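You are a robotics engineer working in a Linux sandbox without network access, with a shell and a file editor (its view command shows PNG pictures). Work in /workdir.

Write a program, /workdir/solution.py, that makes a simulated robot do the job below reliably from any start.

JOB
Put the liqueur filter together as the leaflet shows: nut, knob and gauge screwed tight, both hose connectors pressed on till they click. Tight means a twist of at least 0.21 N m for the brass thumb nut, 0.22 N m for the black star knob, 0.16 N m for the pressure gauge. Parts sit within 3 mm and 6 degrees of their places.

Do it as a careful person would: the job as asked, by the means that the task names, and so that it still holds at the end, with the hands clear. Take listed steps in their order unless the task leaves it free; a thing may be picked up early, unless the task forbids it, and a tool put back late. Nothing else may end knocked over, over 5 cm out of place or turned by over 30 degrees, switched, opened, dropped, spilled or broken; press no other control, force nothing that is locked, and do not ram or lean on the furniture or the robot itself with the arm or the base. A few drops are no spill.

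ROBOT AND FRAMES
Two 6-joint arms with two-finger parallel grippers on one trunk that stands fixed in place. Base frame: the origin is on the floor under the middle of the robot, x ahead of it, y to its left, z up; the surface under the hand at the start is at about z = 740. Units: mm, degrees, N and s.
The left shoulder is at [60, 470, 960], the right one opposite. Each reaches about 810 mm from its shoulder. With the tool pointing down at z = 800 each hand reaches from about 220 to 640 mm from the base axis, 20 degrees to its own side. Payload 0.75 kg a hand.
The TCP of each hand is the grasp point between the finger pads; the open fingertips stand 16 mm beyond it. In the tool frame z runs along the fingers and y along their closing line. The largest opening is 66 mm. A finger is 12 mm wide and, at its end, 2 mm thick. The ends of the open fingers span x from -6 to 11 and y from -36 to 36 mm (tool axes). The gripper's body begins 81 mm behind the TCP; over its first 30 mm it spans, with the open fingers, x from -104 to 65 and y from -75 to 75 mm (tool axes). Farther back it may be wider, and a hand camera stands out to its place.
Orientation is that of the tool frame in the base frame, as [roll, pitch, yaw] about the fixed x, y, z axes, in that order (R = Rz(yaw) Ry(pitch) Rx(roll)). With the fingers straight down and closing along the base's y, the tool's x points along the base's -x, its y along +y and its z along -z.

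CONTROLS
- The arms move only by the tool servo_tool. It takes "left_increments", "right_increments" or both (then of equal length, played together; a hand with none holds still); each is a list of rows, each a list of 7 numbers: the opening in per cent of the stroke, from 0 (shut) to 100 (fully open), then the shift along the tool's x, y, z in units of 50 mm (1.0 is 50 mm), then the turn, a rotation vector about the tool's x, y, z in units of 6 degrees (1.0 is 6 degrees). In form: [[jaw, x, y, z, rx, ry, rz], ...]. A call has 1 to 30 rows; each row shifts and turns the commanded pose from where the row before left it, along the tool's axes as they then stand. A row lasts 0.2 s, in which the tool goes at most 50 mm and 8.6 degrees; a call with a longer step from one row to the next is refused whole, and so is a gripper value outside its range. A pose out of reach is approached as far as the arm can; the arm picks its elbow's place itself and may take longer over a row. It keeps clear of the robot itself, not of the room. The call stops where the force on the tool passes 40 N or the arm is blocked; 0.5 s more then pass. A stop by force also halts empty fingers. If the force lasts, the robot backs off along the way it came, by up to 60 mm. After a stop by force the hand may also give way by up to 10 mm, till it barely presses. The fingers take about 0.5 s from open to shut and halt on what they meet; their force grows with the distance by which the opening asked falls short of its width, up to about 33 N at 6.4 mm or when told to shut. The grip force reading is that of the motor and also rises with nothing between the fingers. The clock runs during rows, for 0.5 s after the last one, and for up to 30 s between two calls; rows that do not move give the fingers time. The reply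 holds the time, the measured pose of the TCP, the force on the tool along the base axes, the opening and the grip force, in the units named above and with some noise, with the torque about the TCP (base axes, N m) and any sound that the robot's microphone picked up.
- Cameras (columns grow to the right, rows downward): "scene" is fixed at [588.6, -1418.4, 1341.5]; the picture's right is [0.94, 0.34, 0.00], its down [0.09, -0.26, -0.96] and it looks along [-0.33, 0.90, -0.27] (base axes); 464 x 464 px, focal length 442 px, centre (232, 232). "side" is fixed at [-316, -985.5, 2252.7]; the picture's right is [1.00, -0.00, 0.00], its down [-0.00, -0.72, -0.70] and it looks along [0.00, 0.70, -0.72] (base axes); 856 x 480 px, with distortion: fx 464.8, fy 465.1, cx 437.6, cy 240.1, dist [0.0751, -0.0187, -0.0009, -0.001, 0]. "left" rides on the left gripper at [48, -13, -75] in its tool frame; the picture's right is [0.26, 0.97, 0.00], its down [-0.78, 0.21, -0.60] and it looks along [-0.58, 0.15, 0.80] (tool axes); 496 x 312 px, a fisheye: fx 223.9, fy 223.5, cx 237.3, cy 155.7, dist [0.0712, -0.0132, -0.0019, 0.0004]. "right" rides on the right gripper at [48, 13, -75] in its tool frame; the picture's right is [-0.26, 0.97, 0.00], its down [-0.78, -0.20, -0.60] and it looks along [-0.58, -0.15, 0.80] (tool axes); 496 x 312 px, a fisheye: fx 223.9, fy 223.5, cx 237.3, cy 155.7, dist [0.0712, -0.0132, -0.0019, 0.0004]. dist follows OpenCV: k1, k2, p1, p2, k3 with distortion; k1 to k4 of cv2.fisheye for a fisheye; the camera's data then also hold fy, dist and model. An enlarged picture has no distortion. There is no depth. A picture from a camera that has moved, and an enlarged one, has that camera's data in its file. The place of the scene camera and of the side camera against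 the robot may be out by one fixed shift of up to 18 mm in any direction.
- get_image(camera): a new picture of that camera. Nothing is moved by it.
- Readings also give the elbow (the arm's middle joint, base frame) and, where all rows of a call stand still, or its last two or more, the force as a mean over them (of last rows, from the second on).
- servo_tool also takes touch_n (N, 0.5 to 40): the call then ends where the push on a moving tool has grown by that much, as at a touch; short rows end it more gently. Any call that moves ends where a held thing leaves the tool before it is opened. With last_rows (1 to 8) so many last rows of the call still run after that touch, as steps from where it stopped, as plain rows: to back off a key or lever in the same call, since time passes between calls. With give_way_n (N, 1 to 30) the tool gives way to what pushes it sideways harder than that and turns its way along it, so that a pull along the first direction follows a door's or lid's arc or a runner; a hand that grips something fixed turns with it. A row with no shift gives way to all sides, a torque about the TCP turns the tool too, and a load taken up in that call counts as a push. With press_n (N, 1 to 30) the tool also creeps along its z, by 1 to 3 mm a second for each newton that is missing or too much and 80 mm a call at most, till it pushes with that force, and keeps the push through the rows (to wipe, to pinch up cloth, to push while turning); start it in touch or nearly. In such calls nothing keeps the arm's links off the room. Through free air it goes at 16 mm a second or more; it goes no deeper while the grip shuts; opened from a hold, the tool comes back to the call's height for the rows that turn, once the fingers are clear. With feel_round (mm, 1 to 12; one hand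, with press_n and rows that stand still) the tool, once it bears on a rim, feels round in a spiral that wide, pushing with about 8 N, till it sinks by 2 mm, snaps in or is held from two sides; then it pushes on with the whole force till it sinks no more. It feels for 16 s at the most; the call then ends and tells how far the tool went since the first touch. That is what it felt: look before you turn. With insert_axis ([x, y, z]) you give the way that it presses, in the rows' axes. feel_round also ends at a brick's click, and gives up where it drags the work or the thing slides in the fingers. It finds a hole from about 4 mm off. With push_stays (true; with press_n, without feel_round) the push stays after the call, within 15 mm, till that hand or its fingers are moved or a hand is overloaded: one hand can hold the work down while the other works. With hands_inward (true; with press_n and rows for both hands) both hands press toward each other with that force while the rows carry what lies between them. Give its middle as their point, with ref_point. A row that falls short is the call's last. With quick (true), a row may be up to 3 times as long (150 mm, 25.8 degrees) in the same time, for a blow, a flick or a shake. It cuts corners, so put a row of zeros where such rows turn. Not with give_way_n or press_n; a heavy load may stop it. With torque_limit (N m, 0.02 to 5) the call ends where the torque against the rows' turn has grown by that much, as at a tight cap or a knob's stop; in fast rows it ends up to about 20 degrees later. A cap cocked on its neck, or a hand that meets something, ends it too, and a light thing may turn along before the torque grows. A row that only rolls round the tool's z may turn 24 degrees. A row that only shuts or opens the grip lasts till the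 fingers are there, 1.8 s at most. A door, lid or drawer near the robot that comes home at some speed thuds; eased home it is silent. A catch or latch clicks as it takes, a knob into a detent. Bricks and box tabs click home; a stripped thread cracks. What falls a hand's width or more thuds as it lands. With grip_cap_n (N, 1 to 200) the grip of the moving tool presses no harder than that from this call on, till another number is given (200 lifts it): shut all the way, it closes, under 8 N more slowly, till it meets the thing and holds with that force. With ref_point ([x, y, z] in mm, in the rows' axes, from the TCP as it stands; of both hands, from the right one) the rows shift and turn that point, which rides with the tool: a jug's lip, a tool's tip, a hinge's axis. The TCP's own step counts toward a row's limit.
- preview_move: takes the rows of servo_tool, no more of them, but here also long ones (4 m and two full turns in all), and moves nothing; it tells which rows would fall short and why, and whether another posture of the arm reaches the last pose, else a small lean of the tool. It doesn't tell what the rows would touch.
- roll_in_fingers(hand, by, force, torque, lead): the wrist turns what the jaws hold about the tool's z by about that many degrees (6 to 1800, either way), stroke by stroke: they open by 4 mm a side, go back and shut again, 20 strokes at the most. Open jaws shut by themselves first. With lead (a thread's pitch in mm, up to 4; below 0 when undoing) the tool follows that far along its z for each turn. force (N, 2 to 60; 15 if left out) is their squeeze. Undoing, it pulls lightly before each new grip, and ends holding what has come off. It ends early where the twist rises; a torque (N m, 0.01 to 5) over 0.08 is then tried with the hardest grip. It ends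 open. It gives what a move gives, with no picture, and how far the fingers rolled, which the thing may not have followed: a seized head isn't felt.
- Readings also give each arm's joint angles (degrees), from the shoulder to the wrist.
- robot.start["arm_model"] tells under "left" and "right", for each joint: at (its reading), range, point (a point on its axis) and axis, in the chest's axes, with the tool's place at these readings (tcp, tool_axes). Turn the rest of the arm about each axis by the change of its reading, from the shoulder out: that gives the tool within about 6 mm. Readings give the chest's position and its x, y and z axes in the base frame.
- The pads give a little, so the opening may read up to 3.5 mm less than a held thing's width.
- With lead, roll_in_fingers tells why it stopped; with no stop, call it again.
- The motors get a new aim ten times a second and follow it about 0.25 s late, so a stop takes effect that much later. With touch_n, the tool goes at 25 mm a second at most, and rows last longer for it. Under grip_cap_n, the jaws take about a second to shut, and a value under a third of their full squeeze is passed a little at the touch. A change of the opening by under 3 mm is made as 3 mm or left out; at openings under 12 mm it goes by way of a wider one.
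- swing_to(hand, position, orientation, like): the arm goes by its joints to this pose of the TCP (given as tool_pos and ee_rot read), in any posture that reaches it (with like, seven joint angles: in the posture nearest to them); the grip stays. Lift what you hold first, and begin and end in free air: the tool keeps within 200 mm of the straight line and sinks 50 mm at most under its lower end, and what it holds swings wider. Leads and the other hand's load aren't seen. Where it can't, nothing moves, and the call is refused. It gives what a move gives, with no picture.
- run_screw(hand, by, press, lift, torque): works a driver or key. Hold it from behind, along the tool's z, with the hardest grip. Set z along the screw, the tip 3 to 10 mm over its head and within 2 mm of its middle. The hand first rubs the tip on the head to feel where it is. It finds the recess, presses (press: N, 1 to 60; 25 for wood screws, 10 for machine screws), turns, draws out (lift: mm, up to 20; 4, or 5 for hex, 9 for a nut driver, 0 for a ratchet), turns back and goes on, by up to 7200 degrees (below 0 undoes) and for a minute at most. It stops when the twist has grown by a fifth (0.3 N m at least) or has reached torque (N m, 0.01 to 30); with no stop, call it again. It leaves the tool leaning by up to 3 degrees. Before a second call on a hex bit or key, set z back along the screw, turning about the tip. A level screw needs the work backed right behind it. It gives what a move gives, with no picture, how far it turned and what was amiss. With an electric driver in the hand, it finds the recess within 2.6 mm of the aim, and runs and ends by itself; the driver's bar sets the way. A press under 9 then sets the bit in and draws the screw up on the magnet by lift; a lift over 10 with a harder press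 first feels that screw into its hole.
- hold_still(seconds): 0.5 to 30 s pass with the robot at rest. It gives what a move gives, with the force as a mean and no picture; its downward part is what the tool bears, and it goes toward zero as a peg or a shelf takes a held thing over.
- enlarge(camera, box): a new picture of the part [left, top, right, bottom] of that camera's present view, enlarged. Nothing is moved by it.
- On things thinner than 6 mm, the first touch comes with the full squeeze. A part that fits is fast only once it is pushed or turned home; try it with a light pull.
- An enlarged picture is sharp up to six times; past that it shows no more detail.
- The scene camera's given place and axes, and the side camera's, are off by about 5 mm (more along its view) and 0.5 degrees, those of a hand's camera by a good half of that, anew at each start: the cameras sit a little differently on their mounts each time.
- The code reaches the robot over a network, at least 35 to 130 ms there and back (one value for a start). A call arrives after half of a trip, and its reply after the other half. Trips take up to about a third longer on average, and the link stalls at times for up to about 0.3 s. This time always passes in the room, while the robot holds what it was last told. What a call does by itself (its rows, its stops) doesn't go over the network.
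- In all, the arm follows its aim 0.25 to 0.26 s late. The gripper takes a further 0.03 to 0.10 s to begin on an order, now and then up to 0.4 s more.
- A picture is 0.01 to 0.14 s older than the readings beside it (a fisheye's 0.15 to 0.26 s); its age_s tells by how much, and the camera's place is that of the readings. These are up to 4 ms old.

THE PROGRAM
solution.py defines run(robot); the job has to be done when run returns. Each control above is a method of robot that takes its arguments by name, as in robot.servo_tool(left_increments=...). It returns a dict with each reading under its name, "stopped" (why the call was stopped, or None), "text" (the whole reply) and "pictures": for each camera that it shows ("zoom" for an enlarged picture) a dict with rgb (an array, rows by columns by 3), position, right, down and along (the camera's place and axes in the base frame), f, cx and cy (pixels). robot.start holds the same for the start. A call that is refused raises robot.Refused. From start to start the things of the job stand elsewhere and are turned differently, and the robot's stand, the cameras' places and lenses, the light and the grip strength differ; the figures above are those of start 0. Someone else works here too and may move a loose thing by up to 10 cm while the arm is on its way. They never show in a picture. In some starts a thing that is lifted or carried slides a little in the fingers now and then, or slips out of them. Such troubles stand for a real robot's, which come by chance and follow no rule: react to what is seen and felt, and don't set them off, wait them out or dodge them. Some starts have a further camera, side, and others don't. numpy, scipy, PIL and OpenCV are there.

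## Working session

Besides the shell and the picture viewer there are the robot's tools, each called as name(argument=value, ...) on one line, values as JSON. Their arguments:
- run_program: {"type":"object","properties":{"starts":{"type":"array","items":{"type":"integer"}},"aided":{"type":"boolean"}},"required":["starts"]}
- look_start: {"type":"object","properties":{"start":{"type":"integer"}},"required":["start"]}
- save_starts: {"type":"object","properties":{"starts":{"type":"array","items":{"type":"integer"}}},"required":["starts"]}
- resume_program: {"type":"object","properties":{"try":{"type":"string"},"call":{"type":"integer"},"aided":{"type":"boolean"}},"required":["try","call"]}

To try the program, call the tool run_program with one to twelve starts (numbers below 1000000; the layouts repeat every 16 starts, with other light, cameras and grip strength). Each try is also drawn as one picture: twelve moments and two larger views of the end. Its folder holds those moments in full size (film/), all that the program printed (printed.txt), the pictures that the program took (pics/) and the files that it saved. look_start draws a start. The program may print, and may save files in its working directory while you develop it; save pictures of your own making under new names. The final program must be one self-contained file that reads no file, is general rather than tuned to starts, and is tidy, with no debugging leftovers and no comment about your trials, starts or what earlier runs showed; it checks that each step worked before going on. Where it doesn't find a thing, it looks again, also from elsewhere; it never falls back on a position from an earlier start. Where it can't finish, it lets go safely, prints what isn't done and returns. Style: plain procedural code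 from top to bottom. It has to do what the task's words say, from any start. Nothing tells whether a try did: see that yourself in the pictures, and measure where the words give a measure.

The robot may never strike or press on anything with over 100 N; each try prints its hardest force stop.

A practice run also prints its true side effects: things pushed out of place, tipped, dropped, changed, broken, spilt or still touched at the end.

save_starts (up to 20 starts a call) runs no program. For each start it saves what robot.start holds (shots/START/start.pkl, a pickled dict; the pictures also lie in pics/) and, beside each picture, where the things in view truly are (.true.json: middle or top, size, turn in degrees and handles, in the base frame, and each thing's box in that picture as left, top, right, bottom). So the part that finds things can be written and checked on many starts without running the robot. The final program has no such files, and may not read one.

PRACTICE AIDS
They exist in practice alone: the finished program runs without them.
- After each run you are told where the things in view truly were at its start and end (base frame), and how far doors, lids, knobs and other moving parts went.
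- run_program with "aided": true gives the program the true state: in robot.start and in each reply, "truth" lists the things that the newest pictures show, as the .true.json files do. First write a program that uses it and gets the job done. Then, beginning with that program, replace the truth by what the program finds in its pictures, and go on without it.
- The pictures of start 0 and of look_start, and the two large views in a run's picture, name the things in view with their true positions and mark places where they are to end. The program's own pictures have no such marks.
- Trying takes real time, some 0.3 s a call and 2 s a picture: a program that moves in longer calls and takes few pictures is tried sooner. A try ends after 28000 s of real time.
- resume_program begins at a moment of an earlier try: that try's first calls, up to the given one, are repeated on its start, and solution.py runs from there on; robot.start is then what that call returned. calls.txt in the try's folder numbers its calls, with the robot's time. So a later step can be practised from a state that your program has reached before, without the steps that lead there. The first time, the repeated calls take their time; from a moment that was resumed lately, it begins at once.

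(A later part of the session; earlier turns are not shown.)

```bash
cd /workdir && cat dev/src/s8_carry.py
```

```text
# ---------------------------------------------------------------- taking and bringing a part

def body(part, T=None):
    return carry(part.T if T is None else T, surface(part.kind.bulk))


def move_base(T):
    S.base = base_pose(*T[:2, 3], bearing(T[:, 0]))
    for part in S.parts:
        if part.fitted:
            part.T = S.base @ upright(part.at)


def rise(arm, by, pace=25.0):
    """Straight up, or as far up as the arm gets."""
    here = tool(arm)
    for share in (1, 0.75, 0.5, 0.25):
        if slack(joints_for(arm, shifted(here, share * by * UP))) > -2:
            return glide(arm, shifted(here, share * by * UP), pace)


def lift_clear(arm, by):
    """Lifts the held part, right off the rod if it is on it."""
    local = carry(inverse(S.base), (tool(arm) @ arm.G)[:3, 3])
    rise(arm, max(by, ROD_TOP + 14 - local[2]) if length(local[:2]) < 30 else by, 15)


def look_round(part, near):
    """Looks for a part round about a place, from two sides. Tells whether it is there."""
    marks, pics = np.array([[near[0] + dx, near[1] + dy, TABLE] for dx in (-100, 0, 100) for dy in (-100, 0, 100)]), []
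    for _ in range(2):
        arm = look_down_on(marks, 230, S.arms, [pic.T[:3, 3] for pic in pics])
        if arm:
            pics.append(closeup(arm, marks, 25))
    cover_known(pics)
    return bool(pics) and adopt(part, search(pics, part, near))


def find_again(part, near):
    """Looks for a part where it was last seen, then all over the table, then closely at whatever is most like it."""
    part.T, part.near = None, near
    if near is None or not look_round(part, near):
        pics = overlook()
        cover_known(pics)
        found = search(pics, part, seeds=6)
        if not (adopt(part, found) or any(look_round(part, middle_of(part, seen.T)) for seen in found[:3])):
            raise Trouble("it was not found")


def look_closely(arm, part):
    """The part's pose as the hand sees it from close by, if it is still there."""
    pic = closeup(arm, body(part), 14)
    cover_known([pic], part)
    level = turned(part.T, swing(part.T[:3, 2], UP), middle_of(part))
    seen = best_rest([pic], part, rested(part, (level if angle(part.T[:3, 2], UP) < 4 else part.T)[None]))
    if seen.score < 0.6:
        starts = poses_at([pic], part, middle_of(part), part.kind.bulk[-1][1] / 2)
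        rival = best_rest([pic], part, starts) if len(starts) else seen
        seen = rival if rival.merit > 1.2 * seen.merit else seen
    if seen.merit < 0.18:
        return None
    return fit([pic], part.kind.shape, seen.T, (1.5, 1, 0.7), (0.5, 0.5, 3, 3, 3, 1.5)).T


def holding(arm, grip):
    return grip.width - 5.5 < arm.width < grip.width + 4.5 and arm.width > 1.2


def look_in_hand(arm):
    """Measures how the held part sits between the fingers."""
    part = arm.held
    pic = closeup(arm, body(part, tool(arm) @ arm.G), 10)
    pic.T, centre = eye(arm), np.array([2.0, 0, 12])
    starts = [shifted(turned(arm.G, about_y(tip), centre), [x, 0, z]) for tip, x, z in
              ((0, 0, 0), (0, 3, 0), (0, -3, 0), (0, 0, 4), (10, 0, 0), (-10, 0, 0), (22, 0, 0), (-22, 0, 0))]
    best = None
    for G in starts:
        seen = fit_part([pic], part, G, (3, 2, 1.5, 1, 0.7), (4, 5, 4, 3, 2, 2) if part.kind is RING else (1, 5, 1, 3, 1, 1.5))
        if best is None or seen.merit > best.merit * 1.05:
            best = seen
    if best.merit > 0.1:
        arm.G = best.T
    return best.merit > 0.1


def let_go(arm, up):
    arm.held = None
    set_jaw(arm, arm.width + 1.5 + LET_GO)
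    rise(arm, up)


def nearest_turn(T, G, like, step=1.0):
    """The tool pose that holds a part at T and is most like a given one."""
    poses = around(T, G, np.arange(0, 360, step))
    return poses[(poses[:, :3, :3] * like[:3, :3]).sum((1, 2)).argmax()]


def close_in(part, grip, way):
    """Brings the open fingers round a part, looking twice on the way. Tells whether it still was where it had been."""
    arm, goal, before = grip.arm, way.T, part.T
    take_turn(arm)
    arm.jaw = way.opening
    travel(arm, backed(goal, LOOK), rest=3)
    for back in (18, 0):
        now = look_closely(arm, part)
        if now is None or length(middle_of(part, now) - middle_of(part, before)) > 9 or angle(now[:3, 2], before[:3, 2]) > 9:
            glide(arm, backed(goal, LOOK))
            part.T = now
            if now is None:
                find_again(part, middle_of(part, before))
            return False
        part.T = now
        goal = shifted(nearest_turn(now, grip.G, goal, 60 if part.kind is KNOB else 1), -1.3 * (part.kind in (RING, DISC)) * now[:3, 2])
        glide(arm, backed(goal, back), 25 if back else 7, rest=3)
    settle(arm, goal, 1.0, high=1.2)
    return True


def take(part):
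    """Picks a part up. Gives the plan for carrying it."""
    for _ in range(7):
        if part.T is None:
            find_again(part, part.near)
        plan = plan_carry(part)
        grip, arm = plan.grip, plan.grip.arm
        if not close_in(part, grip, plan.ways[0]):
            continue
        set_jaw(arm, 0, 4)
        if holding(arm, grip):
            arm.held, arm.clamp, arm.G = part, arm.width, inverse(tool(arm)) @ part.T
            arm.G[1, 3] = grip.G[1, 3]
            glide(arm, shifted(tool(arm), 12 * UP), 6, free=False)
            lift_clear(arm, 43)
            look_in_hand(arm)
            return plan
        set_jaw(arm, plan.ways[0].opening)
        glide(arm, backed(tool(arm), LOOK))
        part.shunned.append((arm.name, grip.lean))
    raise Trouble("it could not be picked up")


def viewpoint_near(arm, T):
    """A pose like T from which the base shows past the fingers and what they hold."""
    view = photo(arm)
    if arm.held:
        cover_part([view], arm.held, view.tool @ arm.G)
    shifts = np.vstack([circle(far, up, 1 + far / 8) for far in range(0, 200, 28) for up in (0, 30)])
    poses, room = shifted(T, shifts), surroundings(arm.held)
    marks = carry(S.base, [[x, y, PLATE] for x in (-88, -60, 0, 60, 88) for y in (-55, -28, 55)])
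    cost = 12 * np.maximum(0.75 - clear_view(arm, poses, marks, view), 0) + length(shifts) / 70 + strain(joints_for(arm, poses))
    cost += 20 * (clearance(arm, room, poses, arm.width, arm.width) < 10)
    if arm.held:
        cost += 20 * (load_clearance(room, arm.held.kind, poses @ arm.G) < 8)
    return poses[cost.argmin()]


def sight_base(arm):
    """The base's pose as the hand sees it from where it is, if it is still there."""
    pic = closeup(arm, carry(S.base, [[x, y, PLATE] for x in (-90, 90) for y in (-58, 58)]))
    for part in S.parts:
        if part.T is not None or part is arm.held:
            cover_part([pic], part, tool(arm) @ arm.G if part is arm.held else part.T)
    shape = base_shape(True, S.stack, S.bell_on)
    seen = fit([pic], shape, S.base, (5, 3, 2, 1.5, 1, 0.7), (0.3, 0.3, 1.5, 4, 4, 1.0))
    if seen.score < 0.3 or seen.count < 25:
        return None
    move_base(seen.T)
    return seen.T


def lower(arm, goal, touch, pace=4.0):
    """Goes down to a pose till something is felt. Tells how far short of it the hand stays."""
    for _ in range(3):
        before = tool(arm)[2, 3]
        stopped = glide(arm, goal, pace, free=False, touch_n=touch)
        if not stopped or before - tool(arm)[2, 3] < 1.0:
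            break
    return tool(arm)[2, 3] - goal[2, 3]


def put_down(arm, stop=None):
    """Puts the held part down: as planned if that can be done, else wherever there is room."""
    part, room = arm.held, surroundings(arm.held)
    grip = Bag(arm=arm, width=arm.clamp + 1.5)
    for stop in [stop] * (stop is not None) + [part.T] + sum(stops_for(part, room), []):
        way = way_to_put(shifted(stop, 3 * UP), 40, grip, arm.G, room, 1.5)
        if way:
            travel(arm, shifted(way.T, 40 * UP))
            glide(arm, shifted(way.T, 5 * UP), 12)
            settle(arm, shifted(way.T, 5 * UP), 1.5)
            lower(arm, shifted(way.T, -5 * UP), 7, 2)
            part.T = stop
            return let_go(arm, 45)
    raise Trouble("no way was found to put it down")


def hover(arm, grip):
    """Brings the held part over its place. Gives the tool's pose for each height of the part there, and the drop."""
    part = arm.held
    way = way_to_fit(part, grip, arm.G, surroundings(part), 1.5)
    if way is None:
        return None
    x, y, z = part.place
    over = shifted(way.T, (part.hover - z - way.drop) * UP)
    travel(arm, viewpoint_near(arm, over), rest=3)
    base = sight_base(arm)
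    if base is None:
        raise Trouble("the base is gone")
    travel(arm, over)
    look_in_hand(arm)
    level = nearest_turn(base @ upright([x, y, 0]), arm.G, way.T)
    return Bag(at=lambda height: shifted(level, height * base[:3, 2]), drop=way.drop, base=base)


def line_up(arm, goal, mouth=0.0, within=0.7):
    """Brings the held part's hole, at that height in the part, truly to where the goal has it."""
    glide(arm, goal, 10)
    settle(arm, goal, within, carry(arm.G, mouth * UP), 3.0, UP)
```

```bash
cd /workdir && cat dev/src/s9_fit.py
```

```text
# ---------------------------------------------------------------- putting a part in its place

def height(arm, site):
    """How high the held part is over the base's underside."""
    return carry(inverse(site.base), (tool(arm) @ arm.G)[:3, 3])[2]


def thread_on(arm, site, top, mouth=0.0):
    """Gets the held part's hole over a pin, which it meets at that height: by feel, if it doesn't slip on at once."""
    if height(arm, site) > top + 16:
        glide(arm, site.at(top + 12), 12, free=False)
    line_up(arm, site.at(top + 4), mouth)
    creep(arm, (top - 10 - height(arm, site)) * UP, 1.3, touch_n=7)
    if height(arm, site) > top - 3.5:
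        feel_for_hole(arm)
    return height(arm, site) < top - 2.5


def slide_down(arm, site, to):
    """Lowers the held part along its pin to a height, or till it bears on something. Tells how far short it stays."""
    lower(arm, site.at(to), 9)
    return height(arm, site) - to


def slide_past(arm, site, top, to):
    """Lowers the held part to a height, past an edge that may hold it up."""
    return slide_down(arm, site, to) < 15 or thread_on(arm, site, top) and slide_down(arm, site, to) < 15


def put_on(arm, site):
    """Brings the held part down on its pin. Tells whether it went on."""
    kind, seat = arm.held.kind, arm.held.place[2]
    if kind is RING:
        glide(arm, site.at(seat + site.drop + 14), 15)
        line_up(arm, site.at(seat + site.drop + 4))
        creep(arm, (seat + site.drop - 5 - height(arm, site)) * UP, 1.0, touch_n=7)
        return True
    if kind in (DISC, NUT):
        line_up(arm, site.at(ROD_TOP + 5), within=1.2)
        return (slide_past(arm, site, ROD_TOP, SHOULDER + 12) and thread_on(arm, site, SHOULDER)
                and slide_down(arm, site, seat + site.drop) < 12)
    if kind is BELL:
        slide_down(arm, site, BOSS + 95)
        line_up(arm, site.at(BOSS + 88), within=1.0)
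        return (slide_past(arm, site, BOSS + 70, ROD_TOP - 84) and thread_on(arm, site, ROD_TOP - 96, 96)
                and slide_down(arm, site, seat - 2) < 7)
    return thread_on(arm, site, ROD_TOP if kind is KNOB else PLATE + 12)


def note_fitted(part, z=None):
    """Keeps track of what is on the base: a part at that height of its pin, or off it."""
    part.fitted, part.at = z is not None, np.array([*part.place[:2], z or 0.0])
    S.stack = 10.0 * sum(known.fitted and known.kind is DISC for known in S.parts)
    S.bell_on = any(known.fitted and known.kind is BELL for known in S.parts)
    move_base(S.base)


def set_on(grip):
    """Puts the held part on its pin and lets go. Tells whether that could be done with this grip."""
    arm, part = grip.arm, grip.arm.held
    for _ in range(3):
        site = hover(arm, grip)
        if site is None:
            return False
        went_on, z = put_on(arm, site), height(arm, site)
        if went_on:
            note_fitted(part, z if part.kind in (NUT, KNOB, GAUGE, PLUG) else part.place[2])
            let_go(arm, max(40, part.hover - z))
            return True
        rise(arm, part.hover - z, 12)
    return False


def deliver(part):
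    """Brings a part from the table to its pin, by way of another grip if need be."""
    for _ in range(5):
        plan = take(part)
        if plan.stop is None and set_on(plan.grip):
            return
        part.shunned += [(plan.grip.arm.name, plan.grip.lean)] * (plan.stop is None)
        put_down(plan.grip.arm, plan.stop)
    raise Trouble("it would not go on")


def see_on_pin(arm, part, heights):
    """A part's pose on the base, looked for at several heights of its pin; the ring also hanging on the boss."""
    starts = [S.base @ upright([*part.place[:2], z]) for z in heights]
    if part.kind is RING:
        starts += [starts[0] @ pose(about_z(way), 0) @ pose(about_y(6), [4, 0, 3]) for way in range(0, 360, 45)]
    pic = closeup(arm, np.vstack([body(part, T) for T in starts]), 10)
    seen = max((fit_part([pic], part, T, (3, 2, 1.5, 1, 0.7), (3, 3, 8, 2, 2, 3)) for T in starts), key=lambda seen: seen.merit)
    return seen.T if seen.merit > 0.15 else None


def sightings_of(part, above=0.0):
    """A part's pose against its place, as seen from one side after another."""
    arm, seat, cameras = S.busy, part.place[2], []
    marks = body(part, S.base @ upright(part.place))
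    for k in range(3):
        if k or clear_view(arm, tool(arm), marks, photo(arm)) < 0.7:
            arm = look_down_on(marks, 120, S.arms, cameras) or arm
        cameras.append((tool(arm) @ eye(arm))[:3, 3])
        sight_base(arm)
        T = see_on_pin(arm, part, np.arange(seat, seat + above + 5, 4))
        if T is not None:
            yield inverse(S.base @ upright(part.place)) @ T


def sits_right(part, above=0.0):
    """Looks whether a part sits in its place, or on its pin at most that far above it."""
    return any(length(off[:2, 3]) < 3 and -4 < off[2, 3] < 3.5 + above and angle(off[:3, 2], UP) < 5 + above / 2
               for off in sightings_of(part, above))


def nudge(ring, side):
    """Pushes the ring against the boss from one side, with the shut fingers."""
    room, tips = surroundings(ring), np.array([[x, y, 16] for x in (-3.5, 7.5) for y in (-2.5, 2.5)])
    corners = pose(pointing(np.repeat(HEADINGS, 7), np.tile([-50, -35, -20, 0, 20, 35, 50], len(HEADINGS))), 0)
    reach = carry(corners, tips)
    middle = reach.mean(1)
    poses = shifted(corners, S.base[:3, 3] - middle + side * (29 - ((reach - middle[:, None]) @ side).min(1))[:, None])
    poses[:, 2, 3] = S.base[2, 3] + ring.place[2] + 3 - reach[..., 2].min(1)
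    best = cheapest([Bag(arm=arm, width=2, cost=0) for arm in S.arms], lambda grip: best_way(
        grip, room, poses, lambda poses: [poses] + [shifted(poses, 13 * side + up * UP) for up in (0, 20, 45)], [(0, 3, 0)]))
    if best is None:
        raise Trouble("no way was found to push it into its seat")
    arm, end = best.grip.arm, best.ways[0].T
    take_turn(arm)
    arm.jaw = 0.0
    travel(arm, shifted(end, 13 * side + 45 * UP))
    glide(arm, shifted(end, 13 * side), 8)
    settle(arm, shifted(end, 13 * side), 1.5, high=1.0, axis=UP)
    glide(arm, end, 2, free=False, touch_n=8)
    glide(arm, shifted(end, 13 * side + 45 * UP), 12)


def seat_ring(ring):
    """Pushes the ring over while it hangs on the boss."""
    for _ in range(4):
        off = next(sightings_of(ring), None)
        if off is None:
            break
        low_side = off[:3, 3] + 25 * off[:3, 2]
        if length(low_side[:2]) < 2.4 and off[2, 3] < 2.5:
            return
        nudge(ring, S.base[:3, :3] @ unit(low_side * [1, 1, 0]))
    raise Trouble("it doesn't go into its seat")


# ---------------------------------------------------------------- screwing and pressing

def way_in(grip, room, poses):
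    return best_way(grip, room, poses, lambda poses: [backed(poses, back) for back in (0, 12, 30, LOOK)], ((16, 3, 0), (LET_GO, 2, 2)))


def plan_turning(part):
    """The grip with which a part on its thread is best turned, the run of headings and the way in."""
    room, T, best = surroundings(part), S.base @ upright(part.place), None
    for lean in (0, 8, -8, 16, -16, 24, -24, 34, -34, 45, -45):
        for arm in S.arms:
            if best is None or best.cost > abs(lean) / 6 + 2 * bool(lean):
                grip = grip_at(arm, *part.kind.regrip, lean, ahead=abs(lean) / 20)
                first, last = turning_arc(arm, room, T, grip.G, grip.width)
                way = last - first > 20 and way_in(grip, room, around(T, grip.G, np.arange(first, last + 1, 3)))
                cost = abs(lean) / 6 + 2 * bool(lean) + 250 / (last - first - 12) if way else np.inf
                if cost < (best.cost if best else np.inf):
                    best = Bag(grip=grip, first=first, last=last, way=way, cost=cost)
    if best is None:
        raise Trouble("no way was found to turn it")
    return best


def reach_round(part, grip, way, z=None):
    """Brings the open fingers round a part on its pin, as if it were at that height. Gives the pose they are set for."""
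    arm, seat, before = grip.arm, part.place[2], S.base
    take_turn(arm)
    arm.jaw = way.opening
    travel(arm, backed(way.T, LOOK), rest=3)
    sight_base(arm)
    goal = S.base @ inverse(before) @ way.T
    if gap(goal, way.T)[0] > 8:
        raise Trouble("the base has moved")
    glide(arm, backed(goal, 25), rest=3)
    T = see_on_pin(arm, part, (seat, seat + 4, seat + 8))
    if T is None:
        raise Trouble("it isn't on its pin")
    held_at = carry(T, grip.z * UP)
    T = pose(S.base[:3, :3], [*held_at[:2], T[2, 3] if z is None else S.base[2, 3] + z])
    goal = nearest_turn(T, grip.G, goal)
    glide(arm, goal, 7)
    return T


def turn(arm, grip, degrees, pace, **options):
    """Turns the hand clockwise, as seen from above, about the axis of the part between its fingers."""
    here, steps = tool(arm), np.linspace(0, degrees, int(abs(degrees) / pace) + 2)[1:]
    if grip.lean == 0:
        return send(arm, [arm.aim @ pose(about_z(step), 0) for step in steps], **options)
    centre = carry(here, grip.G[:3, 3])
    return follow(arm, [joints_for(arm, turned(here, about_z(-step), centre)) for step in steps], rest=0, free=False, **options)


def twist(arm, grip):
    """The clockwise twist on the part between the fingers, with the joints' friction in it."""
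    lever, axis = arm.read[:3, :3] @ grip.G[:3, 3], arm.read[:3, :3] @ grip.G[:3, 2]
    return (arm.torque - np.cross(lever, arm.force) / 1000) @ axis


def tighten(arm, grip, run, need, idle):
    """Turns on in small steps, that far at most. Tells whether the twist, less the idle one, rose well over what is needed."""
    twists = []
    for _ in range(int(min(run, 45) / 2.5)):
        turn(arm, grip, 2.5, 3)
        twists.append(twist(arm, grip) - idle)
        if len(twists) > 1 and min(twists[-2:]) > 1.3 * need + 0.02:
            return True
    return len(twists) > 8 and np.median(twists[-5:]) > 1.15 * need


def screw(part):
    """Turns a part down its thread, stroke by stroke, till it is tight under two separate grips."""
    plan = plan_turning(part)
    grip, arm = plan.grip, plan.grip.arm
    seat = reach_round(part, grip, plan.way, part.place[2])

    def run_left():
        return (bearing((inverse(seat) @ tool(arm) @ grip.G)[:3, 0]) - plan.first + 10) % 360 - 10

    idles, total, snug, firm = [0.08], 0.0, False, 0
    while firm < 2 and total < 3300:
        turn(arm, grip, run_left() - (min(plan.last - plan.first, 70 if snug else 360)), 8 if grip.lean else 22)
        settle(arm, around(seat, grip.G, np.array([plan.first + run_left()]))[0], 1.0)
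        set_jaw(arm, 0, 3)
        if not holding(arm, grip):
            raise Trouble("it isn't between the fingers")
        creep(arm, -3 * UP)
        run = run_left()
        if snug or turn(arm, grip, run, 6 if grip.lean else 12, torque_limit=0.1):
            tight = tighten(arm, grip, run_left() + 4, part.kind.tight, np.median(idles))
            snug, firm = tight or not snug or twist(arm, grip) > np.median(idles) + 0.08, tight * (firm + 1)
        else:
            idles.append(np.clip(twist(arm, grip), 0.04, 0.14))
        total += max(run - run_left(), 20)
        set_jaw(arm, grip.width + LET_GO)
        creep(arm, 3 * UP)
    glide(arm, backed(tool(arm), LOOK))
    if firm < 2:
        raise Trouble("it did not get tight")
    note_fitted(part, part.place[2])


def press_home(part):
    """Takes a connector by its barb and pushes straight down, harder and harder, till it clicks."""
    room = surroundings(part)
    options = [grip_at(arm, *PLUG.regrip, lean) for lean in (0, 10, -10, 20, -20, 30, -30, 45) for arm in S.arms]
    best = cheapest(options, lambda grip: way_in(grip, room, around(part.T, grip.G)))
    if best is None:
        raise Trouble("no way was found to press it on")
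    grip, arm = best.grip, best.grip.arm
    T = reach_round(part, grip, best.ways[0])
    settle(arm, nearest_turn(T, grip.G, tool(arm)), 1.0)
    set_jaw(arm, 0, 4)
    if not holding(arm, grip):
        raise Trouble("it isn't between the fingers")
    clicks = S.clicks
    for push in (6, 10, 14, 18, 22, 25, 28, 31, 33, 34, 34):
        if S.clicks > clicks or bear(arm, push):
            break
    relax(arm)
    set_jaw(arm, grip.width + LET_GO)
    glide(arm, backed(tool(arm), LOOK))
    if S.clicks == part.clicks:
        raise Trouble("it did not click")
    note_fitted(part, part.place[2])


# ---------------------------------------------------------------- the job

def draw_back(arm):
    """Opens an empty hand and leaves by the freer way: upward, or back along the fingers."""
    relax(arm)
    set_jaw(arm, max(arm.width + LET_GO, arm.jaw, 25))
    here, room = tool(arm), surroundings()
    paths = [shifted(here, np.outer((12, 25, 45, 70), way)) for way in (UP, -here[:3, 2])]
    paths = [path[slack(joints_for(arm, path)) > -2] for path in paths]
    paths = [path for path in paths if len(path)]
    if paths:
        glide(arm, max(paths, key=lambda path: clearance(arm, room, path, arm.width, arm.width).min() + len(path))[-1], 15, free=False)


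def free_hands():
    """Puts down whatever is held and gets the working hand clear."""
    arm = S.busy
    if arm and arm.held:
        lift_clear(arm, 20)
        put_down(arm)
    elif arm:
        draw_back(arm)


def take_stock(part):
    """After a trouble: finds out anew where the base is, and whether the part is on its pin."""
    x, y = S.base[:2, 3]
    find_base([(x, y)] + BASE_PLACES)
    if part.fitted or part.T is None and part.near is not None and length(part.near[:2] - carry(S.base, part.place)[:2]) < 45:
        loose = 8.0 * (part.kind in (NUT, KNOB, GAUGE, PLUG))
        note_fitted(part, part.place[2] + loose / 2)
        if not sits_right(part, loose):
            part.T, part.near = None, carry(S.base, part.place)
            note_fitted(part)


def fit_in(part):
    if not part.fitted:
        part.clicks = S.clicks
        deliver(part)
    if part.kind is RING:
        seat_ring(part)
    elif part.kind is PLUG:
        press_home(part)
    elif part.kind in (NUT, KNOB, GAUGE):
        screw(part)
    if not sits_right(part):
        raise Trouble("it doesn't sit in its place")


def persist(step, mend, *things):
    """Tries a step several times over, and sets things straight between the tries."""
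    for tries_left in range(5, -1, -1):
        try:
            if tries_left < 5:
                free_hands()
                mend(*things)
            return step(*things)
        except (Trouble, S.robot.Refused):
            if not tries_left:
                raise


def get_ready():
    find_base(BASE_PLACES)
    calibrate()
    survey(overlook())
    for part in S.parts:
        if part.T is None and part.kind is BELL:
            find_again(part, None)


def stand_clear():
    free_hands()
    for arm in S.arms:
        park(arm)


def run(robot):
    begin(robot)
    to_do = list(S.parts)
    try:
        persist(get_ready, lambda: None)
        while to_do:
            persist(fit_in, take_stock, to_do[0])
            to_do.pop(0)
    except (Trouble, robot.Refused) as trouble:
        print("Not done: %s (%s)." % (", ".join(part.name for part in to_do), trouble))
    try:
        persist(stand_clear, lambda: None)
    except (Trouble, robot.Refused) as trouble:
        print("The hands are not clear (%s)." % trouble)
```

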